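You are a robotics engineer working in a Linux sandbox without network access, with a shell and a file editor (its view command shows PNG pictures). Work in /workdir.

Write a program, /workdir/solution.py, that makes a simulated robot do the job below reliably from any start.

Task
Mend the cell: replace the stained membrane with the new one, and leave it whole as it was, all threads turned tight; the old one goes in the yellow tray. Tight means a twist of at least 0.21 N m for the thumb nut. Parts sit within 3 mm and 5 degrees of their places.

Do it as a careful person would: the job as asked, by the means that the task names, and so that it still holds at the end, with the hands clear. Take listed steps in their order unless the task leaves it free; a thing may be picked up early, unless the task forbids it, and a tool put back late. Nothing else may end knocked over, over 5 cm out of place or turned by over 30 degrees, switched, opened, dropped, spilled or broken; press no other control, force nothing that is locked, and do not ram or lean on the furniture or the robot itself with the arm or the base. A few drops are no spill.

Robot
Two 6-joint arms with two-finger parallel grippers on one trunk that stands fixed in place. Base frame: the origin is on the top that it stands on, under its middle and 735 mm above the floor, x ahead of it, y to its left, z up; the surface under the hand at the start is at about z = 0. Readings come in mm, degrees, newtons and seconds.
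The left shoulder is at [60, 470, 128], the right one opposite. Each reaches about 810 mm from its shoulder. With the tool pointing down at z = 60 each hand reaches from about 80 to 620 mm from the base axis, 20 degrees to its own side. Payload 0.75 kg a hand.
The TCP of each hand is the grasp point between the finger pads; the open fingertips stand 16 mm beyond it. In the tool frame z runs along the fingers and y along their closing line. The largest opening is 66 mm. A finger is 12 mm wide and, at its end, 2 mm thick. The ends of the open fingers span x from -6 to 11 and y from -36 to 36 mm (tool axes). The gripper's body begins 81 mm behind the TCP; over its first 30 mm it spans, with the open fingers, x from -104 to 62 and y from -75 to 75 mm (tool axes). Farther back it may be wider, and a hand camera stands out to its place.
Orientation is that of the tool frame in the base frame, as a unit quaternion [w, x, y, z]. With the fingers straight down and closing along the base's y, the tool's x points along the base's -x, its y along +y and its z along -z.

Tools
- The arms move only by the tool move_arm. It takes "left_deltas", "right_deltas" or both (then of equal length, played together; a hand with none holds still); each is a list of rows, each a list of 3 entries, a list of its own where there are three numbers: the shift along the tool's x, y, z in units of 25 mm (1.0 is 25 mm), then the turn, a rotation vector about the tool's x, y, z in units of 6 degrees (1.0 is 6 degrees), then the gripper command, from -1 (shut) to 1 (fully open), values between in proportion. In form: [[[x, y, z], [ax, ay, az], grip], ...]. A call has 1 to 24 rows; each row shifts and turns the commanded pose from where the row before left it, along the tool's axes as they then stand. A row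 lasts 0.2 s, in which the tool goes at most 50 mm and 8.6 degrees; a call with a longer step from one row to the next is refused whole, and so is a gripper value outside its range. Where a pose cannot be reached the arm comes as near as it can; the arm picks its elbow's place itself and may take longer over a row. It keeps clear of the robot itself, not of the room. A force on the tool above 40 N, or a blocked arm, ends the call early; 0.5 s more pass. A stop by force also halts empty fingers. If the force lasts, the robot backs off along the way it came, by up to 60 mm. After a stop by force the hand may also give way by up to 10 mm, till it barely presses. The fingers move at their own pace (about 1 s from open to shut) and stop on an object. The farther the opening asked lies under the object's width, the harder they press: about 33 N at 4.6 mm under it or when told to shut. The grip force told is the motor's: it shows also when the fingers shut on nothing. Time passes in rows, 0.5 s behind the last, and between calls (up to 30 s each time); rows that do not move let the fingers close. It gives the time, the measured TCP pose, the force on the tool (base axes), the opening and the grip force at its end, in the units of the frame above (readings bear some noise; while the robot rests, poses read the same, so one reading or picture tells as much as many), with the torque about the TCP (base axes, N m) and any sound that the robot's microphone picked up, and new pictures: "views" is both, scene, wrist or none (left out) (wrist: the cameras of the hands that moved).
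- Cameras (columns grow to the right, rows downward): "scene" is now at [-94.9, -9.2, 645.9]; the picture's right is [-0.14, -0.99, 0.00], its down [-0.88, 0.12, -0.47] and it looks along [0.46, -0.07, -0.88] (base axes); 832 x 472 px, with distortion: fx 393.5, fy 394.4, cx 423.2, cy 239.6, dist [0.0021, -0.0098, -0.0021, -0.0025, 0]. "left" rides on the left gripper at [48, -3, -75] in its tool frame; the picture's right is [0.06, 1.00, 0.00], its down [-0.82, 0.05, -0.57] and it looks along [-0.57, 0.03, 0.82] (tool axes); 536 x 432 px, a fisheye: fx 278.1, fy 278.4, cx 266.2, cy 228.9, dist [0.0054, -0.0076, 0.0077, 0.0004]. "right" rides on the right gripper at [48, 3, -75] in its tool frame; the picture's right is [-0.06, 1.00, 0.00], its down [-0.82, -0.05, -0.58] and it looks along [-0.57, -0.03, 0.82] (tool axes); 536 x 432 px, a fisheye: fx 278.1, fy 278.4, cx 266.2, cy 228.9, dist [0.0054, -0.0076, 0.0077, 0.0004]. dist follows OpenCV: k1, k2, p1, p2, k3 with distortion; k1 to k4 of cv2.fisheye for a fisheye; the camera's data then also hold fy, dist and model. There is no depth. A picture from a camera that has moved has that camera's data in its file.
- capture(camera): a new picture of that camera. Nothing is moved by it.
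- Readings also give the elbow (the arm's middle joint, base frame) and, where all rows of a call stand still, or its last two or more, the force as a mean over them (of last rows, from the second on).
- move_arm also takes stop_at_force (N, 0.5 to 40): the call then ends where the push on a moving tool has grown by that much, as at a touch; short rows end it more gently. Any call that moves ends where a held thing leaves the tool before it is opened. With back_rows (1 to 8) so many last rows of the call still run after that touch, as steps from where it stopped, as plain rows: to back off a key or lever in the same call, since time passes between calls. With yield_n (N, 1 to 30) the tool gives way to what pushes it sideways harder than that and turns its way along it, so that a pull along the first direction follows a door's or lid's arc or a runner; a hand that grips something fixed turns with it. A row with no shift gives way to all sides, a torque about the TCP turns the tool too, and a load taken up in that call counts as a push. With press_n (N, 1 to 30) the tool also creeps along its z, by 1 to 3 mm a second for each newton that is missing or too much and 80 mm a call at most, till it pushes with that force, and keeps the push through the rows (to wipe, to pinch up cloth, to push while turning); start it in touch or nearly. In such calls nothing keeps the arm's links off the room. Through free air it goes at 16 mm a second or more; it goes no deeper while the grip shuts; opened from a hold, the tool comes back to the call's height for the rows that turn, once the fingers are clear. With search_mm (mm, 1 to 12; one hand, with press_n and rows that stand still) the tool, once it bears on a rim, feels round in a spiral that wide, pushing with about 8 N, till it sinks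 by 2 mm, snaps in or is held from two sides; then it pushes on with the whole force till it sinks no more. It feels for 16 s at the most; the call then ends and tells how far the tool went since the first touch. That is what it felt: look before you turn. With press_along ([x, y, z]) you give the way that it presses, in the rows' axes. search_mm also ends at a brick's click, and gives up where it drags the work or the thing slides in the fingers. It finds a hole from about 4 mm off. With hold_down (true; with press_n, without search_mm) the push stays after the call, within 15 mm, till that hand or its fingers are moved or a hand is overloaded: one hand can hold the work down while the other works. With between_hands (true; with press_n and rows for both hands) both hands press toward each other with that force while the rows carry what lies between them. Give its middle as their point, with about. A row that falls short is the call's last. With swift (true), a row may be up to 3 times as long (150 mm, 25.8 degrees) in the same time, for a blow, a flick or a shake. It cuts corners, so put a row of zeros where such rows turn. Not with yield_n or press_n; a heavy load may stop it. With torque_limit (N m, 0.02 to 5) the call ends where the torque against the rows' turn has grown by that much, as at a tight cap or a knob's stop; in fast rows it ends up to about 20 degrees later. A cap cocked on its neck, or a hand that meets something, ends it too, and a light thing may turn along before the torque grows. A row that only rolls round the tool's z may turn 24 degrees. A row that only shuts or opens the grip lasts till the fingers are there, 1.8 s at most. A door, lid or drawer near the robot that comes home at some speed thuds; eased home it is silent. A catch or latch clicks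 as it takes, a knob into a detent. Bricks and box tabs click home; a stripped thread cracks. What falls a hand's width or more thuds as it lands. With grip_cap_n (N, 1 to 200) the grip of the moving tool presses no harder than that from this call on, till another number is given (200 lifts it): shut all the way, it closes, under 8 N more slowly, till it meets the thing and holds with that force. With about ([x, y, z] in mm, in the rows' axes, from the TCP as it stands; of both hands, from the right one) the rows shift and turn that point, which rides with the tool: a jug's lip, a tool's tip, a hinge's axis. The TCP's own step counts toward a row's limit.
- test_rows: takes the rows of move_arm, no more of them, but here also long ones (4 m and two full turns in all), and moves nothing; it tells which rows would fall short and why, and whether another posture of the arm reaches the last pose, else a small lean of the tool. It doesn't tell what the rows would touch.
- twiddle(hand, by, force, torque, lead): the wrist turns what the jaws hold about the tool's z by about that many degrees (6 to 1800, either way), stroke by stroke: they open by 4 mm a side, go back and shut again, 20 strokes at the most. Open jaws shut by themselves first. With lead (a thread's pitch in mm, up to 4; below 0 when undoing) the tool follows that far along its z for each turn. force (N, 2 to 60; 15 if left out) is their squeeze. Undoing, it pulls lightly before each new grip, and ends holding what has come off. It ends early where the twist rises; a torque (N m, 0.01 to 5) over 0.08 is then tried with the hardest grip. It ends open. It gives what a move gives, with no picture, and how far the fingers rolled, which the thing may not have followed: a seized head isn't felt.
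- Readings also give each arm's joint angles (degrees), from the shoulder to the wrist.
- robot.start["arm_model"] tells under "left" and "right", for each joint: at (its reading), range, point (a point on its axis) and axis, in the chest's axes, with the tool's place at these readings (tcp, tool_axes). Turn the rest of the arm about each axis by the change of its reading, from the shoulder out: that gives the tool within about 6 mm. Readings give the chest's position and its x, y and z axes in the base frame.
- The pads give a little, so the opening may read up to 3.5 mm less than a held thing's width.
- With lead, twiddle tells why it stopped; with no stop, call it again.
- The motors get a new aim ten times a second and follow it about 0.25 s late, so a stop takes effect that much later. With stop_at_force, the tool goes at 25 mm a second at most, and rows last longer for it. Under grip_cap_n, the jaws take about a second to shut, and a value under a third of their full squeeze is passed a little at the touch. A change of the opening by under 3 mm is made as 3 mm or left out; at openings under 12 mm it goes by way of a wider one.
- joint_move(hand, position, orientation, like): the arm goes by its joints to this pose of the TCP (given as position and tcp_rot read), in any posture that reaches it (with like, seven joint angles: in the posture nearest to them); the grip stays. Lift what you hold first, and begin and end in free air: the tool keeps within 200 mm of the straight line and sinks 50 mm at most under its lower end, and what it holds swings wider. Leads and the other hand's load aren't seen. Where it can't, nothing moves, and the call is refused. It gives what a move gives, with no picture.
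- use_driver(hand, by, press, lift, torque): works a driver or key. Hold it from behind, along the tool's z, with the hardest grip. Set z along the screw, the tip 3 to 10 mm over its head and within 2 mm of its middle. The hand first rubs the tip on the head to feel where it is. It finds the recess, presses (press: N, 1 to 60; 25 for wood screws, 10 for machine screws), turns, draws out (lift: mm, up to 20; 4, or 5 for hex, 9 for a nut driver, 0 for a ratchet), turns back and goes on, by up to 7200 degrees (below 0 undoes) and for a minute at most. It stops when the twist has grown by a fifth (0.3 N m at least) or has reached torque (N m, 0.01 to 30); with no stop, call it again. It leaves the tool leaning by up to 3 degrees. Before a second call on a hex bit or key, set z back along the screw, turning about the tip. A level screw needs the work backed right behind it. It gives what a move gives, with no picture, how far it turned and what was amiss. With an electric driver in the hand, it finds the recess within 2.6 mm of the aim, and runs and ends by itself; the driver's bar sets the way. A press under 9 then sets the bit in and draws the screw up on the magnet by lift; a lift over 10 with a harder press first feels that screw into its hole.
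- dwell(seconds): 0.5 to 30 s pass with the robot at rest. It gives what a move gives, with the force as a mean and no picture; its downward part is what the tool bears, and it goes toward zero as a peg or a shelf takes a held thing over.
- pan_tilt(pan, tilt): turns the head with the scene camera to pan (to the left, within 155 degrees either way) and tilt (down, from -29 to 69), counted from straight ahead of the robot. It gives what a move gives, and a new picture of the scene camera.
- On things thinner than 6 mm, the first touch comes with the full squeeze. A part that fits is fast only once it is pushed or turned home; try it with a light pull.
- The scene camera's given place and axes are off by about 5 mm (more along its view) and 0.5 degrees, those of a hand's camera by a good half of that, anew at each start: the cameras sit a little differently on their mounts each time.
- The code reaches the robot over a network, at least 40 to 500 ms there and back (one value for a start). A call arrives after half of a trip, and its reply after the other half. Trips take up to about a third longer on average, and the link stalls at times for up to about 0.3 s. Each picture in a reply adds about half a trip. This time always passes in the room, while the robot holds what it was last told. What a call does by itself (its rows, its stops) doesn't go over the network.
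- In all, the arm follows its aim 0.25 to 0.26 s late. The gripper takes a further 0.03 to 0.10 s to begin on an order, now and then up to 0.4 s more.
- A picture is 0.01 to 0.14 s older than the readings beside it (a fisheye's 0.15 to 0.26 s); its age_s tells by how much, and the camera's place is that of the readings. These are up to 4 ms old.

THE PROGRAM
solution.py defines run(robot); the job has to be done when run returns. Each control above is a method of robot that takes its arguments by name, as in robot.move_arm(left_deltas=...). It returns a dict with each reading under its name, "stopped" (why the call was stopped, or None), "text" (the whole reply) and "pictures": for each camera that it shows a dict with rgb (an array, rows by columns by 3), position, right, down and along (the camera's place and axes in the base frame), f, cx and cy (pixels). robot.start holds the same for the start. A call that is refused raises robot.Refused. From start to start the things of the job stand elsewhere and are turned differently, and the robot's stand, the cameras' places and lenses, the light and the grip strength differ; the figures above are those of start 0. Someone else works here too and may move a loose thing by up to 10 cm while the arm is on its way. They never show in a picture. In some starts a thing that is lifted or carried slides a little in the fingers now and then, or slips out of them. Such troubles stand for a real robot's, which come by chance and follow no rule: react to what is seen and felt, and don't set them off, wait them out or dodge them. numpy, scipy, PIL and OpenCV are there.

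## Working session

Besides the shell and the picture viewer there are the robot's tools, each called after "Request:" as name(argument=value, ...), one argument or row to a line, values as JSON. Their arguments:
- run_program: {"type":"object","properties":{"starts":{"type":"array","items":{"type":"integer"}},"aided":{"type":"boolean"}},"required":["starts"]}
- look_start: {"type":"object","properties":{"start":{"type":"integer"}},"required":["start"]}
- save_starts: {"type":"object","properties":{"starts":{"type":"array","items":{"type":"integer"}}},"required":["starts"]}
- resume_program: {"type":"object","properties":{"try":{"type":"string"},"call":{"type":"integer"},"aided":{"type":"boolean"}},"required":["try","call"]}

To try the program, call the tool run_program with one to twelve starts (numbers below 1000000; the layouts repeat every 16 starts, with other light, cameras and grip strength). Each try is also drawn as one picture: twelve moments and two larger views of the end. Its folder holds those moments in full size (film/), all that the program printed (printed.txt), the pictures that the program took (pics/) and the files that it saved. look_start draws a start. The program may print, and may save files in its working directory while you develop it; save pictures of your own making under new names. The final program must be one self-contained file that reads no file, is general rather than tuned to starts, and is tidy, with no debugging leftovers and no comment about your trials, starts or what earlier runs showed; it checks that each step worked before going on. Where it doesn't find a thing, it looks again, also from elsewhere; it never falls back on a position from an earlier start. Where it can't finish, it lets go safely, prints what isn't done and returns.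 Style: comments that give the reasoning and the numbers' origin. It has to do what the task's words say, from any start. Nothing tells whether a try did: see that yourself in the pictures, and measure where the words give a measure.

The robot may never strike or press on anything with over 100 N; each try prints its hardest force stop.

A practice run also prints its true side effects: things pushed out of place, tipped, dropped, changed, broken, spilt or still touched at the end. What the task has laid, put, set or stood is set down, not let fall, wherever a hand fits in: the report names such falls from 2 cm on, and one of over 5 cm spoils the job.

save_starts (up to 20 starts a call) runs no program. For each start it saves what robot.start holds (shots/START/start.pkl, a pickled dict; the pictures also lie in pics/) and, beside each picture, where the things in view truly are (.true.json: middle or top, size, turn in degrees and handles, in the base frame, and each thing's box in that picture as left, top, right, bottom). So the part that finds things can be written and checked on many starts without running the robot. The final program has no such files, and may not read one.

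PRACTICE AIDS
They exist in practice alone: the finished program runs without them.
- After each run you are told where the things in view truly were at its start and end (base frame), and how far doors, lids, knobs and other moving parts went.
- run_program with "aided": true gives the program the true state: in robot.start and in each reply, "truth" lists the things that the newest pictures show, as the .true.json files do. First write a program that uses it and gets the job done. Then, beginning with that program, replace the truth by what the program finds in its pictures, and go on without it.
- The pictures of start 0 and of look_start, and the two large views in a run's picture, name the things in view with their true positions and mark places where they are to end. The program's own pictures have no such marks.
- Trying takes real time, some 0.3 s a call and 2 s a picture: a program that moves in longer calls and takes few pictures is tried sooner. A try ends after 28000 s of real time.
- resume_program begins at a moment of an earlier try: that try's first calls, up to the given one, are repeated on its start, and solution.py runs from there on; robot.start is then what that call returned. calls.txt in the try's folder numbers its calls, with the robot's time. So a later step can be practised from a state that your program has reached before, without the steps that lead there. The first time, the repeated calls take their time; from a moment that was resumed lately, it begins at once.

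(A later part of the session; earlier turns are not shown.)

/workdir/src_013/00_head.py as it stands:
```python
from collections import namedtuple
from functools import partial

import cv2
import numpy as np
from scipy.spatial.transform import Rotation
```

View /workdir/pics/m.png

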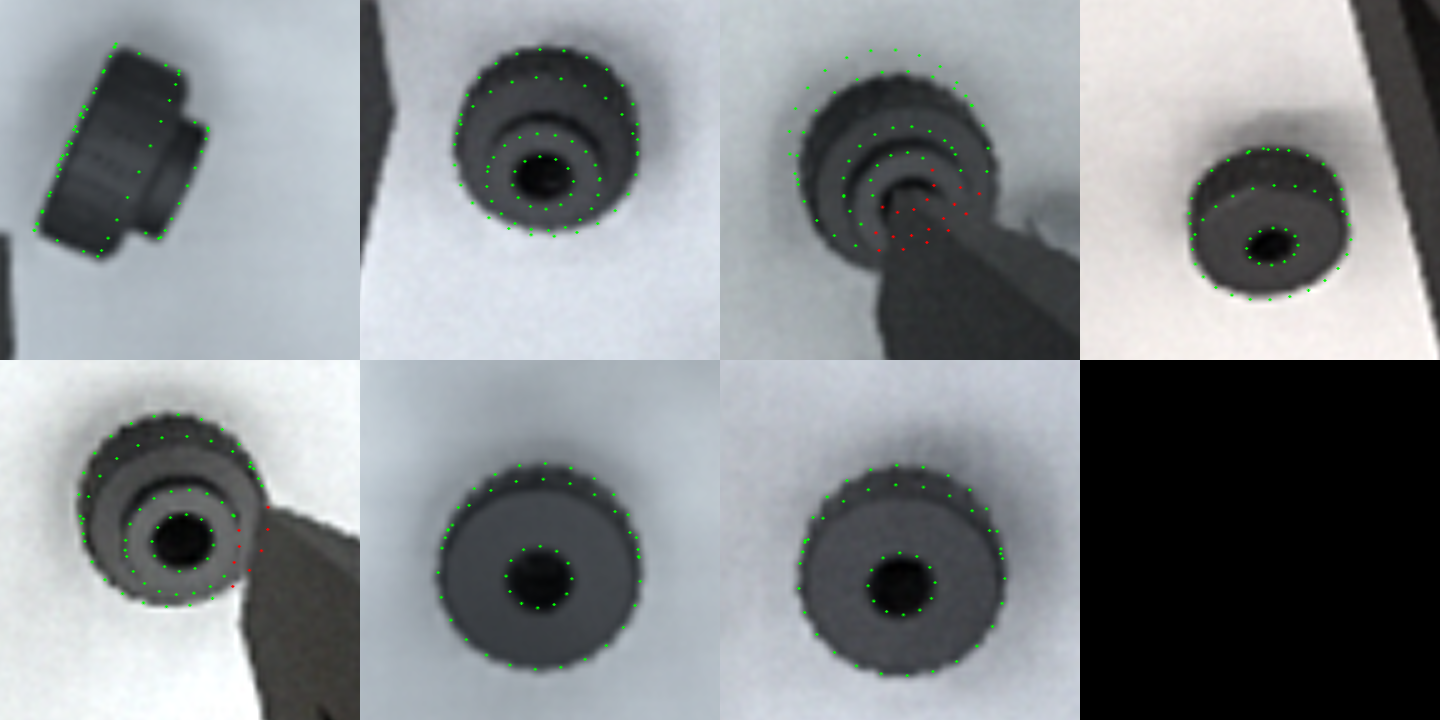

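```bash
cd /workdir; wc -l src/*.py; cat src/00_head.py src/10_geom.py src/20_vision.py
```

```text
    9 src/00_head.py
   84 src/10_geom.py
  245 src/20_vision.py
  216 src/30_things.py
   81 src/35_table.py
  314 src/40_arm.py
  698 src/50_job.py
 1647 total
from collections import namedtuple
from contextlib import suppress
from functools import partial

import cv2
import numpy as np
from scipy.spatial.transform import Rotation


# ---------------------------------------------------------------- geometry

def pose(R=None, p=(0, 0, 0)):
    T = np.eye(4)
    T[:3, 3] = p
    if R is not None:
        T[:3, :3] = R
    return T


def shift(x=0.0, y=0.0, z=0.0):
    return pose(None, (x, y, z))


def inv(T):
    return pose(T[:3, :3].T, -T[:3, :3].T @ T[:3, 3])


def app(T, P):
    return np.asarray(P, float) @ T[:3, :3].T + T[:3, 3]


def rot(v):
    return Rotation.from_rotvec(v).as_matrix()


def rotvec(R):
    return Rotation.from_matrix(R[:3, :3]).as_rotvec()


def turn(axis, degrees):
    return pose(rot(np.eye(3)['xyz'.index(axis)] * np.radians(degrees)))


def flat(x, y, z, yaw):
    """A level pose."""
    return shift(x, y, z) @ turn('z', yaw)


def yaw_of(T):
    return np.degrees(np.arctan2(T[1, 0], T[0, 0]))


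def levelled(T, z):
    return flat(T[0, 3], T[1, 3], z, yaw_of(T))


def like(T, other):
    """T, or T turned half round, whichever points more like the other; the things look the same both ways."""
    return T if T[:3, 0] @ other[:3, 0] >= 0 else T @ turn('z', 180)


def tilt_of(T):
    return np.degrees(np.arccos(np.clip(T[2, 2], -1, 1)))


def wrap(angle, period=360):
    return (angle + period / 2) % period - period / 2


def nudge(T, x):
    """T after a small shift x[:3] and turn x[3:] in its own axes."""
    return T @ pose(rot(x[3:]), x[:3])


def gap(A, B):
    """The nudge that takes A to B."""
    D = inv(A) @ B
    return np.r_[D[:3, 3], rotvec(D)]


def spread(xy, z, tilt, yaw):
    """Standard deviations of a pose, from mm and degrees."""
    return np.r_[xy, xy, z, np.radians([tilt, tilt, yaw])]


def orthonormal(R):
    u, _, vt = np.linalg.svd(np.asarray(R, float))
    return u @ vt


DOWN = turn('x', 180)  # takes a level frame to a tool that points down


# ---------------------------------------------------------------- pictures

class View:
    """A picture with its lens model; T is the camera's pose as read."""

    def __init__(self, pic):
        self.rgb = np.asarray(pic['rgb'])
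        self.h, self.w = self.rgb.shape[:2]
        self.T = pose(orthonormal(np.array([pic['right'], pic['down'], pic['along']]).T), pic['position'])
        self.f = np.array([pic['f'], pic.get('fy', pic['f'])])
        self.c = np.array([pic['cx'], pic['cy']])
        self.k = np.r_[pic.get('dist', []), np.zeros(5)]
        self.fisheye = pic.get('model') == 'fisheye'
        self.img = cv2.GaussianBlur(self.rgb.astype(np.float32), (0, 0), 0.7)
        self.blind = np.zeros((self.h, self.w), bool)  # pixels that hide the things looked for
        self.maps = {}

    def _stretch(self, angle):
        k, a = self.k, angle * angle
        return 1 + a * (k[0] + a * (k[1] + a * (k[2] + a * k[3])))

    def px(self, P):
        """Pixels of points in the camera's frame."""
        P, k = np.asarray(P, float), self.k
        if self.fisheye:
            r = np.hypot(P[..., 0], P[..., 1]) + 1e-9
            angle = np.arctan2(r, P[..., 2])
            return P[..., :2] * (angle * self._stretch(angle) / r)[..., None] * self.f + self.c
        depth = np.maximum(P[..., 2], 1e-3)
        x, y = np.clip(P[..., 0] / depth, -2, 2), np.clip(P[..., 1] / depth, -2, 2)
        r2 = x * x + y * y
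        g = 1 + r2 * (k[0] + r2 * (k[1] + r2 * k[4]))
        return np.stack([x * g + 2 * k[2] * x * y + k[3] * (r2 + 2 * x * x),
                         y * g + k[2] * (r2 + 2 * y * y) + 2 * k[3] * x * y], -1) * self.f + self.c

    def ray(self, uv):
        """Directions of pixels in the camera's frame."""
        m = (np.asarray(uv, float) - self.c) / self.f
        if self.fisheye:
            r = np.hypot(m[..., 0], m[..., 1]) + 1e-9
            angle = r
            for _ in range(5):
                angle = r / self._stretch(angle)
            return np.concatenate([m * (np.sin(angle) / r)[..., None], np.cos(angle)[..., None]], -1)
        d = np.concatenate([m, np.ones_like(m[..., :1])], -1)
        for _ in range(5):
            d[..., :2] += m - (self.px(d) - self.c) / self.f
        return d

    def sample(self, uv):
        """Colours at subpixel places."""
        m = uv.reshape(len(uv), -1, 2).astype(np.float32)
        out = cv2.remap(self.img, m[..., 0], m[..., 1], cv2.INTER_LINEAR, borderMode=cv2.BORDER_REPLICATE)
        return out.reshape(uv.shape[:-1] + (3,))

    def clear(self, uv):
        """Which places are inside the picture and not hidden; also their row and column."""
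        col = np.clip(np.rint(uv[..., 0]), 0, self.w - 1).astype(int)
        row = np.clip(np.rint(uv[..., 1]), 0, self.h - 1).astype(int)
        inside = (col > 1) & (col < self.w - 2) & (row > 1) & (row < self.h - 2)
        return inside & ~self.blind[row, col], row, col

    def cover(self, P, margin=3):
        """Mask of the outline P (camera frame), grown by margin pixels."""
        t = np.linspace(0, 1, 10, endpoint=False)[:, None, None]
        outline = (P + t * (np.roll(P, -1, 0) - P)).transpose(1, 0, 2).reshape(-1, 3)
        mask = np.zeros((self.h, self.w), np.uint8)
        points = np.rint(self.px(outline)).astype(np.int32)
        cv2.fillPoly(mask, [points], 1)
        cv2.polylines(mask, [points], True, 1, 2 * margin + 1)
        return mask > 0

    def edges(self, slack):
        if slack not in self.maps:
            self.maps[slack] = edge_maps(self.img, slack)
        return self.maps[slack]

    def tone(self, colours):
        """Colours freed of the camera's cast; the bare table, which fills most of a picture, is white."""
        some = self.img[::4, ::4].reshape(-1, 3)
        white = np.median(some[some.min(1) >= np.percentile(some.min(1), 65)], 0)
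        return tone_of(colours / white)

    def plan(self, camera, z, x, y):
        """The plane at height z as seen from straight above, rows along x and columns along y (2 mm each)."""
        X, Y = np.meshgrid(np.repeat(x, 2) + np.tile([-0.5, 0.5], len(x)),
                           np.repeat(y, 2) + np.tile([-0.5, 0.5], len(y)), indexing='ij')
        P = app(inv(camera), np.stack([X, Y, np.full_like(X, z)], -1))
        uv = self.px(P)
        seen = self.clear(uv)[0] & (P[..., 2] > 0)
        return cv2.resize(self.sample(uv), (len(y), len(x)), interpolation=cv2.INTER_AREA), seen[::2, ::2]


def tone_of(rgb):
    """Redness, blueness and (counting for less, as shade changes it) lightness of colours; white is 0."""
    r, g, b = np.moveaxis(np.log((np.asarray(rgb) + 0.1) / 1.1), -1, 0)
    return np.stack([r - g, b - g, 0.2 * g], -1)


def edge_maps(img, slack):
    """For 12 directions: how well each pixel lies within slack pixels of such an edge."""
    g = np.log(img + 25)
    gx, gy = cv2.Sobel(g, cv2.CV_32F, 1, 0) / 8, cv2.Sobel(g, cv2.CV_32F, 0, 1) / 8
    xx, xy, yy = (cv2.GaussianBlur((a * b).mean(2), (0, 0), 0.8) for a, b in ((gx, gx), (gx, gy), (gy, gy)))
    energy, angle = np.hypot(xx - yy, 2 * xy), 0.5 * np.arctan2(2 * xy, xx - yy)
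    # Saturates at 2 % a pixel, so that a faint white edge counts like a black one.
    strength = energy / (energy + 0.02 ** 2)
    disc = cv2.getStructuringElement(cv2.MORPH_ELLIPSE, (2 * slack + 1,) * 2)
    maps = []
    for b in range(12):
        c = np.cos(angle - np.float32(b * np.pi / 12))
        for _ in range(4):
            c *= c
        maps.append(cv2.GaussianBlur(cv2.dilate(strength * c, disc), (0, 0), 0.6 * slack + 0.3))
    return np.array(maps)


def direction_bins(across, down):
    """Which of the edge maps belongs to an edge that runs this way in a picture."""
    return np.rint(np.arctan2(down, across) / np.pi * 12 + 6).astype(int) % 12


class Shape:
    """Points along a thing's edges, and the boxes and upright cylinders that hide them."""

    def __init__(self):
        self.P, self.D = np.zeros((0, 3)), np.zeros((0, 3))
        self.boxes, self.cylinders = [], []

    def _add(self, P, D):
        self.P, self.D = np.vstack([self.P, P]), np.vstack([self.D, np.broadcast_to(D, P.shape)])

    def line(self, a, b, step=6.0):
        a, b = np.array(a, float), np.array(b, float)
        length = np.linalg.norm(b - a)
        n = max(1, int(length / step))
        self._add(a + (np.arange(n)[:, None] + 0.5) / n * (b - a), (b - a) / length)

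    def ring(self, u, radius, z, n=14):
        a = np.arange(n) * 2 * np.pi / n
        self._add(np.stack([u + radius * np.cos(a), radius * np.sin(a), z + 0 * a], 1),
                  np.stack([-np.sin(a), np.cos(a), 0 * a], 1))

    def rectangle(self, length, width, z, u=0.0, step=6.0):
        corners = corners_of(length, width, z) + [u, 0, 0]
        for i in range(4):
            self.line(corners[i - 1], corners[i], step)

    def box(self, length, width, z0, z1, u=0.0):
        self.boxes.append(np.array([[u - length / 2, -width / 2, z0], [u + length / 2, width / 2, z1]]))

    def cylinder(self, u, radius, z0, z1):
        self.cylinders.append((np.array([u, 0.0]), radius, z0, z1))

    def visible(self, C):
        """Edge points and their directions that a camera sees; C is the thing's pose in its frame."""
        eye, P, D = inv(C)[:3, 3], [self.P], [self.D]
        for centre, radius, z0, z1 in self.cylinders:  # their flanks depend on the viewpoint
            e = eye[:2] - centre
            if np.hypot(*e) > 2 * radius:
                z = np.arange(z0 + 2, z1 - 1, 4.0)
                for a in np.arctan2(e[1], e[0]) + np.array([-1, 1]) * np.arccos(radius / np.hypot(*e)):
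                    P.append(np.c_[np.tile(centre + radius * np.array([np.cos(a), np.sin(a)]), (len(z), 1)), z])
                    D.append(np.tile([0, 0, 1.0], (len(z), 1)))
        P, D = np.vstack(P), np.vstack(D)
        d = eye - P
        d[np.abs(d) < 1e-9] = 1e-9
        hidden = np.zeros(len(P), bool)
        skin = 0.05  # a solid does not hide its own surface
        for low, high in self.boxes:
            a, b = (low + skin - P) / d, (high - skin - P) / d
            hidden |= np.maximum(np.minimum(a, b).max(1), 0) < np.minimum(np.maximum(a, b).min(1), 1)
        for centre, radius, z0, z1 in self.cylinders:
            a, b = (z0 + skin - P[:, 2]) / d[:, 2], (z1 - skin - P[:, 2]) / d[:, 2]
            t0, t1 = np.maximum(np.minimum(a, b), 0), np.minimum(np.maximum(a, b), 1)
            t = np.clip(((centre - P[:, :2]) * d[:, :2]).sum(1) / (d[:, :2] ** 2).sum(1), t0, np.maximum(t0, t1))
            hidden |= (t0 < t1) & (np.linalg.norm(P[:, :2] + t[:, None] * d[:, :2] - centre, axis=1) < radius - skin)
        return P[~hidden], D[~hidden]


def corners_of(length, width, z):
    return np.array([[a * length / 2, b * width / 2, z] for a, b in ((1, 1), (-1, 1), (-1, -1), (1, -1))])


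def search(view, shape, C, cov, n=3000):
    """Of poses drawn about C, the one whose edges lie best on the picture's; ever finer."""
    rng = np.random.default_rng(0)
    root = np.linalg.cholesky(cov)
    best = [C]
    for slack, scale in ((4, 1.2), (2, 0.3), (1, 0.1)):
        maps, found = view.edges(slack), []
        for B in best:
            P, D = shape.visible(B)
            x = rng.normal(size=(n // len(best), 6)) @ root.T * scale
            x[0] = 0
            Rs, ts = B[:3, :3] @ rot(x[:, 3:]), app(B, x[:, :3])
            ok, row, col = view.clear(view.px(P @ Rs.transpose(0, 2, 1) + ts[:, None]))
            t = view.px(app(B, P + D)) - view.px(app(B, P))
            score = np.where(ok, maps[direction_bins(*t.T), row, col], 0.3).mean(1)
            found += [(score[k], pose(Rs[k], ts[k])) for k in np.argsort(-score)[:6]]
        best = [T for _, T in sorted(found, key=lambda f: -f[0])[:6]]
    return best[0]


def edge_offsets(view, shape, C, sigma):
    """For each visible edge point: its normal, the offset along it to the likeliest edge, a weight."""
    P, D = shape.visible(C)
    uv = view.px(app(C, P))
    t = view.px(app(C, P + D)) - uv
    length = np.linalg.norm(t, axis=1)
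    ok = view.clear(uv)[0] & (length > 0.15)
    P, uv, t = P[ok], uv[ok], t[ok] / length[ok, None]
    normal = np.stack([-t[:, 1], t[:, 0]], 1)
    if not len(P):
        return P, normal, np.zeros(0), np.zeros(0)
    reach = np.ceil(2.5 * sigma + 2)
    s = np.arange(-reach, reach + 0.1, 0.5)
    across = uv[:, None] + s[:, None] * normal[:, None]
    profile = view.sample(across[:, :, None] + np.arange(-2, 3)[:, None] * t[:, None, None]).mean(2)
    g = np.linalg.norm(profile[:, 2:] - profile[:, :-2], axis=2) / np.sqrt(3) * view.clear(across[:, 1:-1])[0]
    before, here, after = g[:, :-2], g[:, 1:-1], g[:, 2:]
    peak = (here >= before) & (here > after) & (before > 0) & (after > 0)
    offset = peak * (s[2:-2] + 0.25 * (before - after) / np.minimum(before - 2 * here + after, -1e-6))
    # Three grey levels a pixel is about where an edge rises out of the grain.
    weight = peak * here ** 2 / (here ** 2 + 3.0 ** 2) * np.exp(-0.5 * (offset / sigma) ** 2)
    pick = np.arange(len(P)), weight.argmax(1)
    return P, normal, offset[pick], weight[pick]


Fit = namedtuple('Fit', 'C cov quality count')


def fit(view, shape, C0, cov, start=None):
    """The pose that lays the shape's edges on the picture's, given the prior C0, cov."""
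    C = search(view, shape, C0, cov) if start is None else start
    prior = np.linalg.inv(cov)
    for sigma in (3, 2, 1.5, 1, 1, 0.8, 0.8):
        P, normal, offset, weight = edge_offsets(view, shape, C, sigma)
        uv = view.px(app(C, P))
        J = np.stack([((view.px(app(nudge(C, e * 1e-4), P)) - uv) * normal).sum(1) * 1e4 for e in np.eye(6)], 1)
        info = J.T @ (J * weight[:, None]) / sigma ** 2 + prior
        C = nudge(C, np.linalg.solve(info, J.T @ (weight * offset) / sigma ** 2 - prior @ gap(C0, C)))
    return Fit(C, np.linalg.inv(info), weight.mean() if len(P) else 0.0, len(P))
```

```bash
cd /workdir; cat src/30_things.py src/35_table.py
```

```text
# ---------------------------------------------------------------- the things

# Sizes in mm, as measured in pictures from the hand cameras. A thing's frame lies in the middle of
# its underside, with x along its length.
LENGTH = 132                    # of each plate
STUD_U = 52                     # the studs, and each plate's holes, from the middle
STUD_TOP = 95.5
LEDGE = 83                      # where a stud's thread ends and its wider shank begins
SEAT = 42                       # the lowest plate lies at this height
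NUT_HEAD = 7                    # a nut's knurled head begins this far above its foot
NUT_MIDDLE = 11.5               # the middle of that head
NUT_R = 14.2                    # over the knurl
BOSS_R = 8.5                    # of the boss under the head
GRIP_U = 3                      # a plate held here has its near hole straight under the camera
BLACK = (0.25, 0.25, 0.25)


class Thing:
    """Something to be found by its edges and by its colour (RGB, with the table as 1)."""

    def __init__(self, name, length, width, height, colour):
        self.name, self.length, self.width, self.height = name, length, width, height
        self.tone = tone_of(colour)
        self.shape = Shape()
        self.paint = None       # points on the top that have the colour
        self.marks = []         # (u, radius) of the rings on the top that no chance match has
        self.round = length == width
        self.T = None           # where it was last seen or put
        self.flat = True        # whether it lies flat on something of known height
        self.tip = 0            # a fallen nut's pose is T @ tipped(tip)

    def likeness(self, tones):
        # A strong colour varies more with the light than a pale one.
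        sigma = 0.06 + 0.25 * np.linalg.norm(self.tone)
        return np.exp(-0.5 * ((tones - self.tone) ** 2).sum(-1) / sigma ** 2)

    def match(self, view, C):
        """From 0 to 1: whether the picture has the thing's colour and marks where C puts them."""
        uv = view.px(app(C, self.paint))
        ok = view.clear(uv)[0]
        if not ok.any():
            return 0.0
        evidence = [1.0]
        for u, radius in self.marks:
            ring = Shape()
            ring.ring(u, radius, self.height)
            weight = edge_offsets(view, ring, C, 1.0)[3]
            evidence.append(weight.mean() if len(weight) > 4 else 0.5)
        return self.likeness(view.tone(view.sample(uv)))[ok].mean() * np.sqrt(min(evidence))

    def hides(self, view, C):
        """The pixels that it covers; a plate's near hole leaves some free."""
        hidden, hole = np.zeros_like(view.blind), np.full_like(view.blind, not self.round)
        for z in (0, self.height / 2, self.height):
            rim = Shape()
            rim.ring(STUD_U, 4.6, z)
            hole &= view.cover(app(C, rim.P), 0)
            hidden |= view.cover(app(C, corners_of(self.length, self.width, z)))
        return hidden & ~hole

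    def corners(self):
        return block(self.length, self.width, 0, self.height)


def block(length, width, z0, z1):
    return np.vstack([corners_of(length, width, z) for z in (z0, z1)])


def grid(us, vs, z):
    return np.array([[u, v, z] for u in us for v in vs], float)


def plate(name, width, height, colour, window=None):
    thing = Thing(name, LENGTH, width, height, colour)
    thing.window, thing.marks = window, [(-STUD_U, 5), (STUD_U, 5)]
    thing.shape.box(LENGTH, width, 0, height)
    for z in (0, height):
        thing.shape.rectangle(LENGTH, width, z)
    for u in (-STUD_U, STUD_U):
        thing.shape.ring(u, 5, height)
    if window:
        thing.shape.rectangle(*window, height)
    thing.paint = grid((-60, -49, 49, 60), (-17, -10, 10, 17), height)
    if not window:
        thing.paint = np.vstack([thing.paint, grid((-30, -10, 10, 30), (-17, 0, 17), height)])
    return thing


def add_nut(shape, u, z):
    shape.ring(u, 4.6, z + 17, 12)  # the bore
    shape.ring(u, NUT_R, z + 16.5, 24)
    shape.ring(u, NUT_R, z + NUT_HEAD, 24)
    shape.cylinder(u, NUT_R, z + NUT_HEAD, z + 16.5)


def nut(name, u):
    thing = Thing(name, 28, 28, 17, BLACK)
    thing.u = u  # its stud's place along the cell
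    add_nut(thing.shape, 0, 0)
    thing.shape.ring(0, 4.6, 0, 12)
    thing.shape.ring(0, BOSS_R, 0, 20)
    thing.shape.cylinder(0, BOSS_R, 0, NUT_HEAD)
    thing.paint, thing.marks = grid((-7, 7), (-7, 7), 15), [(0, NUT_R)]
    return thing


def tipped(degrees):
    """The pose of a nut that rests tipped so far towards x, with the middle of its head over the origin."""
    s, c = np.sin(np.radians(degrees)), np.cos(np.radians(degrees))
    height = max(r * s + z * c for r, z in ((BOSS_R, NUT_MIDDLE), (NUT_R, 5.5), (NUT_R, -5.5)))
    return shift(z=height) @ turn('y', degrees) @ shift(z=-NUT_MIDDLE)


def tray():
    thing = Thing('yellow tray', 190, 110, 28, (0.83, 0.68, 0.21))
    thing.shape.rectangle(189, 109, 28)
    # Just inside its rim and its foot, so that a fit to the wrong edge has some of them on the table.
    walls = Shape()
    walls.rectangle(182, 102, 28, step=30)
    walls.rectangle(178, 98, 2, step=30)
    thing.paint = walls.P
    return thing


def cell_shape(plates, nuts):
    """The cell with these plates on it, from the bottom up, and nuts at these places along it."""
    shape = Shape()
    for length, width, top in ((159, 68.5, 28.3), (205, 23, 5.5)):  # the base, and its tabs for the bolts
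        shape.rectangle(length, width, top)
        shape.box(length, width, 0, top)
    shape.box(LENGTH, 44, 0, SEAT)
    if not plates:
        shape.rectangle(LENGTH, 44, SEAT)
        shape.rectangle(76, 32, SEAT)  # the grey support under the membrane
    z = SEAT
    for thing in plates:
        shape.box(LENGTH, thing.width, z, z + thing.height)
        z += thing.height
        shape.rectangle(LENGTH, thing.width, z)
    if plates and plates[-1].window:
        shape.rectangle(*plates[-1].window, z)
    for u in (-STUD_U, STUD_U):
        if u in nuts:
            add_nut(shape, u, z)
        else:
            shape.ring(u, 3.05, STUD_TOP, 20)  # the flat inside the chamfer
            shape.cylinder(u, 4, max(z, LEDGE), STUD_TOP - 1)
    return shape


def whole_cell(plates):
    """The cell as it stands at first; its two black nuts give it away."""
    thing = Thing('cell', 205, 69, SEAT + sum(p.height for p in plates) + 17, BLACK)
    thing.shape = cell_shape(plates, (-STUD_U, STUD_U))
    thing.paint = grid((-STUD_U - 7, -STUD_U + 7, STUD_U - 7, STUD_U + 7), (-7, 7), thing.height)
    thing.marks = [(-STUD_U, NUT_R), (STUD_U, NUT_R)]
    return thing


def sweep(view, camera, thing, z, centre, reach, count=6):
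    """The likeliest level poses of a thing that lies at height z within reach of centre, best first."""
    pad = int(thing.length / 4 + thing.width / 8) + 3
    x, y = (c + 2.0 * np.arange(-reach // 2 - pad, reach // 2 + pad) for c in centre)
    img, seen = view.plan(camera, z + thing.height, x, y)
    seen = cv2.erode(seen.astype(np.uint8), np.ones((5, 5))) > 0
    edges = np.where(seen, edge_maps(img, 1), np.float32(0.2))
    colour = np.where(seen, thing.likeness(view.tone(img)), 0.4).astype(np.float32)

    def mean(layers, P):
        cells = np.rint(P[:, :2] / 2).astype(int) + pad
        return sum(m[r:r + len(x) - 2 * pad, c:c + len(y) - 2 * pad] for m, (r, c) in zip(layers, cells)) / len(P)

    top = thing.shape.P[:, 2] == thing.height
    best, best_yaw = 0, 0
    for yaw in range(0, 1 if thing.round else 180, 3):
        R = turn('z', yaw)
        D = app(R, thing.shape.D[top])
        score = mean([edges[b] for b in direction_bins(D[:, 1], D[:, 0])], app(R, thing.shape.P[top]))
        score *= mean([colour] * len(thing.paint), app(R, thing.paint))
        best, best_yaw = np.maximum(score, best), np.where(score > best, yaw, best_yaw)
    found = []
    for _ in range(count):
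        r, c = np.unravel_index(best.argmax(), best.shape)
        found.append(flat(x[r + pad], y[c + pad], z, best_yaw[r, c]))
        best[max(r - 5, 0):r + 6, max(c - 5, 0):c + 6] = 0
    return found


def spot(view, camera, thing, heights, centre, reach, doubt):
    """Scores and poses of what looks like the thing, best first; doubt is that of the camera's pose."""
    found = []
    for z in heights:
        for T in sweep(view, camera, thing, z, centre, reach):
            C = inv(camera) @ T
            # To a hand's camera the sweep's grain is many pixels, so that takes a search first.
            seen = fit(view, thing.shape, C, np.diag(doubt ** 2), start=None if view.fisheye else C)
            T = camera @ seen.C
            found.append((seen.quality * thing.match(view, seen.C), T, min(heights, key=lambda h: abs(h - T[2, 3]))))
    return sorted(found, key=lambda f: -f[0])


def how_it_lies(view, camera, nut, T):
    """The likeliest way in which a nut lies at about the level pose T: its score, that pose and its tip."""
    found = []
    for tip in (0, 46, 90, 180):  # upright, on its boss and its rim, on its side, upside down
        lie = tipped(tip)
        J = np.stack([gap(lie, nudge(np.eye(4), e * 1e-5) @ lie) * 1e5 for e in np.eye(6)], 1)
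        for yaw in range(0, 360, 24) if tip % 180 else [0]:
            C = inv(camera) @ T @ turn('z', yaw) @ lie
            seen = fit(view, nut.shape, C, J @ np.diag(spread(4, 1.5, 1.5, 14) ** 2) @ J.T, C if tip % 180 else None)
            # Edges are counted, not averaged: an upturned nut shows all that an upright one does, and its boss.
            score = (seen.quality - 0.3) * seen.count * nut.match(view, seen.C)
            found.append((score, levelled(camera @ seen.C @ inv(lie), T[2, 3]), tip))
    return max(found, key=lambda f: f[0])


class Table:
    """Where on the table there is room, from pictures of the scene camera."""
    X, Y = np.arange(-40, 470, 2.0), np.arange(-460, 460, 2.0)

    def __init__(self):
        self.strange = np.ones((len(self.X), len(self.Y)), bool)  # neither bare nor a known thing

    def mask(self, outlines):
        mask = np.zeros(self.strange.shape, np.uint8)
        for P in outlines:
            cells = np.rint((P[:, 1::-1] - [self.Y[0], self.X[0]]) / 2).astype(np.int32)
            cv2.fillConvexPoly(mask, cv2.convexHull(cells), 1)
        return mask

    def update(self, view, camera, things, links):
        """Takes in a picture, but for what the links of the arms hide. Both are given by their corners."""
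        img, seen = view.plan(camera, 0, self.X, self.Y)
        # Bare table is near white and has no sharp edges; soft shadows darken it by up to a half.
        busy = ~seen | (edge_maps(img, 0).max(0) > 0.7) | (np.linalg.norm(view.tone(img), axis=-1) > 0.15)
        eye = camera[:3, 3]

        def behind(P):
            return eye + (P - eye) * eye[2] / np.maximum(eye[2] - P[:, 2:], 100)

        known = self.mask([np.vstack([P, behind(P)]) for P in things])
        known = cv2.dilate(known, cv2.getStructuringElement(cv2.MORPH_ELLIPSE, (21, 21)))  # and their shadows
        self.strange = np.where(self.mask(map(behind, links)), self.strange, busy & (known == 0))

    def patches(self):
        """All that is strange, and the patches of it that are large enough to be of any height."""
        _, labels, stats, _ = cv2.connectedComponentsWithStats((~self.strange).astype(np.uint8), connectivity=4)
        closed = labels != 1 + stats[1:, cv2.CC_STAT_AREA].argmax()  # a white thing shows only its outline
        strange = cv2.morphologyEx(closed.astype(np.uint8), cv2.MORPH_OPEN, np.ones((3, 3)))
        _, labels, stats, _ = cv2.connectedComponentsWithStats(strange)
        # Under 25 by 25 mm it is a shadow's edge or something flat.
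        return strange > 0, (strange > 0) & (stats[labels, cv2.CC_STAT_AREA] > 150)

    @staticmethod
    def touches(mask, P):
        """For each place of the origin: whether the outline P would meet the mask."""
        size = int(np.abs(P).max() / 2) + 1
        kernel = np.zeros((2 * size + 1,) * 2, np.float32)
        cv2.fillConvexPoly(kernel, np.rint(P[:, 1::-1] / 2 + size).astype(np.int32), 1)
        return cv2.filter2D(mask.astype(np.float32), -1, kernel, borderType=cv2.BORDER_REPLICATE) > 3

    @staticmethod
    def needs(thing, air):
        """Outlines of a thing and of the fingers, which stand 7 mm off it and are 17 mm thick further up."""
        return [corners_of(length + 2 * air, width + 2 * air, 0)
                for length, width in ((thing.length, thing.width), (24, thing.width + 44))]

    def room(self, thing, arms, near, low, high, kept, fussy):
        """The level pose most like near at which these arms can put the thing down and take it up.

        low and high are outlines of what the gripper's body clears and does not; kept, of other spots.
        Unless fussy, it takes a spot that is just large enough.
        """
        strange, large = self.patches()
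        tall = large | (self.mask(high) > 0)
        taken = tall | (self.mask(low) > 0)
        prices = [(taken, 5, np.inf)] + fussy * [(taken, 16, 60), (strange, 5, 100), (self.mask(kept), 0, 500)]
        X, Y = np.meshgrid(self.X, self.Y, indexing='ij')
        best, least = None, np.inf
        for extra in (0, 20, -20, 40, -40):
            T = near @ turn('z', extra)
            R = turn('z', yaw_of(T))
            cost = np.hypot(X - T[0, 3], Y - T[1, 3]) + 4 * abs(extra)  # counted in mm of way
            for mask, air, price in prices:
                cost[np.any([self.touches(mask, app(R, P)) for P in self.needs(thing, air)], 0)] += price
            cost[(np.hypot(X, Y) < 115) | (X < 50)] = np.inf  # the arm keeps off the camera's mast
            for arm in arms:
                body = corners_of(104 + 62 + 20, 150 + 20, 0) + [-21 + GRIP_U, 0, 0]  # of the gripper, with some air
                distance = np.hypot(X - arm.shoulder[0], Y - arm.shoulder[1])
                cost[self.touches(tall, app(turn('z', yaw_of(arm.facing(T))), body))] = np.inf
                cost[(distance > REACH - 15) | (distance < 215)] = np.inf
            if cost.min() < least:
                r, c = np.unravel_index(cost.argmin(), cost.shape)
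                best, least = flat(X[r, c], Y[r, c], 0, yaw_of(T)), cost.min()
        return best
```

```bash
cd /workdir; cat src/40_arm.py
```

```text
# ---------------------------------------------------------------- arms

JOINTS = [0, 1, 3, 4, 5, 6]  # the third of the seven listed joints is a dummy
TIP = 15.5                   # the fingertips' ends beyond the TCP
TIP_X = 3.0                  # their middle along the tool's x (they span -1 to 7)
REACH = 560                  # from the shoulder, with the tool upright and the elbow still well bent
FRICTION = np.radians([0.4, 0.9, -0.9, 0.4, 0.4, 0.5])  # each joint sticks within this of its aim


def finger_points(opening, side):
    """Tool-frame ends of a fingertip's three outline edges (end, back, belly), as its camera sees them."""
    P = np.array([[7.14, -0.18, 15.4], [-1.11, -0.24, 15.27], [8.76, 1.96, 14.75],
                  [11.54, 7.37, 1.43], [-14.79, 3.54, -22.44]])
    P[:, 1] = side * (P[:, 1] + opening / 2)
    return P


def finger_shape(opening):
    shape = Shape()
    for side in (-1, 1):
        a, b, c, d, e = finger_points(opening, side)
        shape.line(0.85 * a + 0.15 * b, 0.15 * a + 0.85 * b, 0.9)
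        shape.line(0.85 * c + 0.15 * d, d, 1.5)
        shape.line(0.95 * b + 0.05 * e, e, 4.5)
    return shape


class Trouble(Exception):
    """A step did not work."""


class Chain:
    """An arm's kinematics, from the arm_model of the start."""

    def __init__(self, model, chest):
        self.q0 = np.radians(model['at'])[JOINTS]
        self.limits = np.radians(model['range'])[JOINTS]
        self.axes = np.array(model['axis'], float)[JOINTS]
        self.axes /= np.linalg.norm(self.axes, axis=1)[:, None]
        self.points = app(chest, model['point'])[JOINTS]
        self.axes = self.axes @ chest[:3, :3].T
        self.T0 = chest @ pose(orthonormal(np.array(model['tool_axes']).T), model['tcp'])

    def forward(self, q):
        """The tool's pose, its Jacobian and the joints' places."""
        M, axes, points = np.eye(4), [], []
        for R, axis, point in zip(rot(self.axes * (q - self.q0)[:, None]), self.axes, self.points):
            axes.append(M[:3, :3] @ axis)
            points.append(app(M, point))
            M = M @ pose(R, point - R @ point)
        T, axes, points = M @ self.T0, np.array(axes), np.array(points)
        return T, np.vstack([np.cross(axes, T[:3, 3] - points).T, axes.T]), points

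    def inverse(self, T, q):
        for _ in range(40):
            F, J, _ = self.forward(q)
            error = np.r_[T[:3, 3] - F[:3, 3], rotvec(T[:3, :3] @ F[:3, :3].T)]
            step = np.linalg.lstsq(J, error, rcond=1e-6)[0]
            q = q + step * min(1, 0.4 / (np.abs(step).max() + 1e-12))
            if np.abs(step).max() < 1e-5:
                break
        return q


class Calibration:
    """A Kalman filter over what the readings leave out, and over the cell's place.

    For each arm: 6 joint zeros, the sag of shoulder and elbow, a shift of the whole arm and a
    turn of the camera on its mount. Then the cell's x, y and yaw.
    """
    PER_ARM = 14

    def __init__(self):
        arm = np.r_[np.radians([1.5, 2.5, 2.5, 3, 3, 2, 1, 1.5]), 3, 3, 3, np.radians([0.25] * 3)]
        self.x = np.zeros(2 * self.PER_ARM + 3)
        self.cov = np.diag(np.r_[arm, arm, 8, 8, 1.5] ** 2)

    def cell(self, x=None):
        cx, cy, yaw = (self.x if x is None else x)[-3:]
        return flat(cx, cy, 0, yaw)

    def jacobian(self, predict):
        C = predict(self.x)
        return C, np.stack([gap(C, predict(self.x + e * 1e-5)) * 1e5 for e in np.eye(len(self.x))], 1)

    def update(self, J, prior, change, posterior):
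        """Takes in that a pose with this Jacobian and prior covariance was found to differ by change."""
        gain = self.cov @ J.T @ np.linalg.inv(prior)
        self.x = self.x + gain @ change
        self.cov = self.cov - gain @ (prior - posterior) @ gain.T


class Arm:
    """One arm, moved in true base coordinates."""
    MOST_TRIM = spread(6, 14, 2, 2)

    def __init__(self, robot, side, calibration):
        self.robot, self.side, self.cal = robot, side, calibration
        self.sign = 1 if side == 'left' else -1
        self.own = slice(0, Calibration.PER_ARM) if side == 'left' else slice(Calibration.PER_ARM, -3)
        start = robot.start
        self.chain = Chain(start['arm_model'][side], pose(np.array(start['chest axes']).T, start['chest position']))
        self.shoulder = self.chain.points[1]
        self.read(start)
        self.command = self.reading
        self.grip = 1.0
        self.mounted = False
        self.held, self.hold = None, None  # the thing in the fingers, and its pose in the tool's frame
        self.trim = np.array([0, 0, 3.0, 0, 0, 0])  # added to each aim, against the sag
        self.mount = inv(self.reading) @ View(start['pictures'][side]).T
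        # The readings' error about the TCP is some millimetres only, which ties the joint zeros together.
        _, J = self.cal.jacobian(self.where)
        prior = J[:3] @ self.cal.cov @ J[:3].T
        self.cal.update(J[:3], prior, np.zeros(3), np.linalg.inv(np.linalg.inv(prior) + np.eye(3) / 6 ** 2))

    def read(self, reply):
        w, x, y, z = reply[self.side + '_tcp_rot']
        self.reply = reply
        self.reading = pose(Rotation.from_quat([x, y, z, w]).as_matrix(), reply[self.side + '_position'])
        self.q = self.chain.inverse(self.reading, np.radians(reply[self.side + '_joint angles'])[JOINTS])
        self.opening = reply[self.side + '_opening']
        self.force = np.array(reply[self.side + '_ft_force'])
        self.moment = np.array(reply[self.side + '_moment'])
        return reply

    # ---- between readings and the true pose

    def true_pose(self, q, x):
        x = x[self.own]
        reach = np.linalg.norm((self.chain.forward(q)[2] - self.shoulder)[:, :2], axis=1)
        sag = np.array([0, x[6] * reach[4] / 500, x[7] * (reach[4] - reach[2]) / 300, 0, 0, 0])
        return shift(*x[8:11]) @ self.chain.forward(q + x[:6] + sag)[0]

    def where(self, x=None):
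        return self.true_pose(self.q, self.cal.x if x is None else x)

    def camera(self, x=None):
        """The camera's pose in the tool's frame; the turn is about the fingertips, which are seen."""
        x = (self.cal.x if x is None else x)[self.own]
        return shift(z=TIP) @ pose(rot(x[11:14])) @ shift(z=-TIP) @ self.mount

    def aim(self, T):
        """The command that brings the tool to the true pose T."""
        T = pose(rot(self.trim[3:]) @ T[:3, :3], T[:3, 3] + self.trim[:3])
        goal = self.chain.inverse(T, self.q)
        q = goal
        for _ in range(3):
            q = q + goal - self.chain.inverse(self.true_pose(q, self.cal.x), goal)
        return self.chain.forward(q)[0]

    def distance(self, T):
        return np.linalg.norm(T[:2, 3] - self.shoulder[:2])

    def facing(self, T):
        """T, or T turned half round: whichever has its x, the camera's side, towards this arm."""
        way = (self.shoulder[:2] - T[:2, 3]) / self.distance(T) + [0, self.sign]
        return T if T[:2, 0] @ way >= 0 else T @ turn('z', 180)

    def links(self):
        """Corners of boxes round the upper arm, the forearm and the hand with its load."""
        joints = self.chain.forward(self.q)[2]
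        cube = block(90, 90, -45, 45)
        hand = app(self.where(), np.vstack([block(210, 160, -200, -60), block(150, 80, 0, 30)]))
        return [np.vstack([joints[a] + cube, joints[b] + cube]) for a, b in ((1, 2), (2, 4))] + [hand]

    def held_pose(self):
        return self.where() @ self.hold

    def placing(self, T):
        """The tool's pose that has the held thing at T."""
        return T @ inv(self.hold)

    # ---- motion

    def play(self, poses, **options):
        """Commands these poses, one a row. Returns why it stopped, or None."""
        for first in range(0, len(poses), 24):
            rows = []
            for T in poses[first:first + 24]:
                step = gap(self.command, T)
                rows.append([list(step[:3] / 25), list(np.degrees(step[3:]) / 6), self.grip])
                self.command = T
            stopped = self.read(self.robot.move_arm(**{self.side + '_deltas': rows}, **options))['stopped']
            if stopped:
                self.command = self.reading
                if 'torque' not in stopped:
                    raise Trouble(stopped)
                return stopped

    @staticmethod
    def between(A, B, step):
        d = gap(A, B)
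        n = int(np.ceil(max(1e-6, np.linalg.norm(d[:3]) / step, np.degrees(np.linalg.norm(d[3:])) / 7)))
        return [nudge(A, d * (k + 1) / n) for k in range(n)]

    def past_friction(self, goal, before):
        """The command that makes each joint that comes from before stop at the goal, not short of it."""
        q = self.chain.inverse(goal, self.q)
        way = q - self.chain.inverse(before, self.q)
        return self.chain.forward(q + 0.85 * np.abs(FRICTION) * np.clip(way / np.radians(0.6), -1, 1))[0]

    def go(self, *stations, step=30, rest=0):
        """Straight through these true poses."""
        poses, before = [self.command], self.reading
        for T in stations:
            goal = self.aim(T)
            poses += self.between(poses[-1], self.past_friction(goal, before @ self.sag()), step)
            before = goal @ inv(self.sag())
        self.play(poses[1:] + poses[-1:] * rest)

    def sag(self):
        """From the pose as read to the command that would hold it there, in the tool's frame."""
        return inv(self.reading) @ pose(rot(self.trim[3:]) @ self.reading[:3, :3], self.reading[:3, 3] + self.trim[:3])

    def roll_at(self):
        """The last joint's angle about the tool's z."""
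        return np.degrees(self.q[5]) * np.sign(self.chain.axes[5] @ self.chain.T0[:3, 2])

    def roll(self, degrees, step=23, rise=0.0, rest=0, **options):
        """Rolls the wrist; above 0 is clockwise from above."""
        n = max(1, int(np.ceil(abs(degrees) / step)))
        poses = [shift(z=rise * k / n) @ self.command @ turn('z', degrees * k / n) for k in range(1, n + 1)]
        return self.play(poses + poses[-1:] * rest, **options)

    def roll_to(self, angle, **options):
        return self.roll(angle - self.roll_at(), **options)

    def rise(self, mm):
        """Moves the command straight up. Returns how far the tool has followed."""
        z = self.where()[2, 3]
        self.play(self.between(self.command, shift(z=mm) @ self.command, 10))
        return self.where()[2, 3] - z

    def wiggle(self, centre, size):
        """A dying swing of the aim, which leaves each joint in the middle of its friction."""
        q = self.chain.inverse(centre, self.q)
        swings = np.linspace(size, 0.7, 9) * (-1.0) ** np.arange(9)
        return [self.chain.forward(q + a * FRICTION)[0] for a in np.r_[swings, -0.35, 0]]

    def error(self, T):
        """The shift and turn, in base axes, from where the tool is to T."""
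        now = self.where()
        return np.r_[T[:3, 3] - now[:3, 3], rotvec(T[:3, :3] @ now[:3, :3].T)]

    def settle(self, T, across=1.0, along=1.5, tries=6):
        """Goes to T and corrects until the readings agree, sideways and in height. Tells whether they do."""
        for k in range(tries):
            self.shake_to(T)
            error = self.error(T)
            # A turn counts by what it comes to at a plate's holes.
            if np.hypot(*error[:2]) + STUD_U * abs(error[5]) < across and abs(error[2]) < along:
                return True
            self.correct(error * (0.9 if k == 0 else 0.55))
        return False

    def correct(self, error):
        self.trim = np.clip(self.trim + error, -self.MOST_TRIM, self.MOST_TRIM)

    def shake_to(self, T, size=1.4):
        """Goes to T once, as near as what the tool touches lets it."""
        goal = self.aim(T)
        self.play(self.between(self.command, goal, 10) + self.wiggle(goal, size))

    def set_jaws(self, opening):
        """For the moves to come."""
        self.grip = float(np.clip(opening / 33 - 1, -1, 1))

    def jaws(self, opening):
        self.set_jaws(opening)
        self.play([self.command] * 2)

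    def grips(self, thing):
        return -3.5 < self.opening - thing.width < 0.6  # the pads give by up to 3.5 mm

    # ---- sight

    def eye(self):
        return self.where() @ self.camera()

    def picture(self):
        view = View(self.robot.capture(camera=self.side)['pictures'][self.side])
        rows, cols = np.indices((view.h, view.w))
        view.blind = np.hypot(cols - view.c[0], rows - view.c[1]) > 285  # the fisheye's rim
        for side in (-1, 1):
            a, b, c, d, e = finger_points(self.opening, side)
            outline = [a, c, c + 2 * (d - c), [14, side * 120, -20], [-20, side * 120, -70], b + 2.2 * (e - b), b]
            view.blind |= view.cover(app(inv(self.camera()), outline))
        return view

    def find_mount(self):
        """Places the camera by the fingertips in its picture."""
        view = View(self.robot.capture(camera=self.side)['pictures'][self.side])
        found = fit(view, finger_shape(self.opening), inv(self.mount), np.diag(spread(3, 3, 0.25, 0.25) ** 2))
        if found.quality > 0.7:
            self.mount = inv(found.C)
        return found.quality > 0.7

    def look(self, view, shape, T, doubt, near=None, least=0.4):
        """The true pose of a thing believed at T, or None. T may be a function of the filter's state."""
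        place = T if callable(T) else lambda x: T
        C0, J = self.cal.jacobian(lambda x: inv(self.where(x) @ self.camera(x)) @ place(x))
        # What the filter's model leaves over is about 0.3 mm and 0.1 degrees.
        prior = J @ self.cal.cov @ J.T + np.diag(doubt ** 2 + spread(0.3, 0.3, 0.1, 0.1) ** 2)
        start = C0 if np.diag(prior)[:3].max() < 0.7 ** 2 else None
        if near is not None:
            start = search(view, shape, inv(self.eye()) @ near, np.diag(spread(1.5, 3, 2, 1) ** 2))
        found = fit(view, shape, C0, prior, start)
        change = gap(C0, found.C)
        if found.quality < least or found.count < 10 or change @ np.linalg.solve(prior, change) > 40:
            return None
        self.cal.update(J, prior, change, found.cov)
        return self.eye() @ found.C
```

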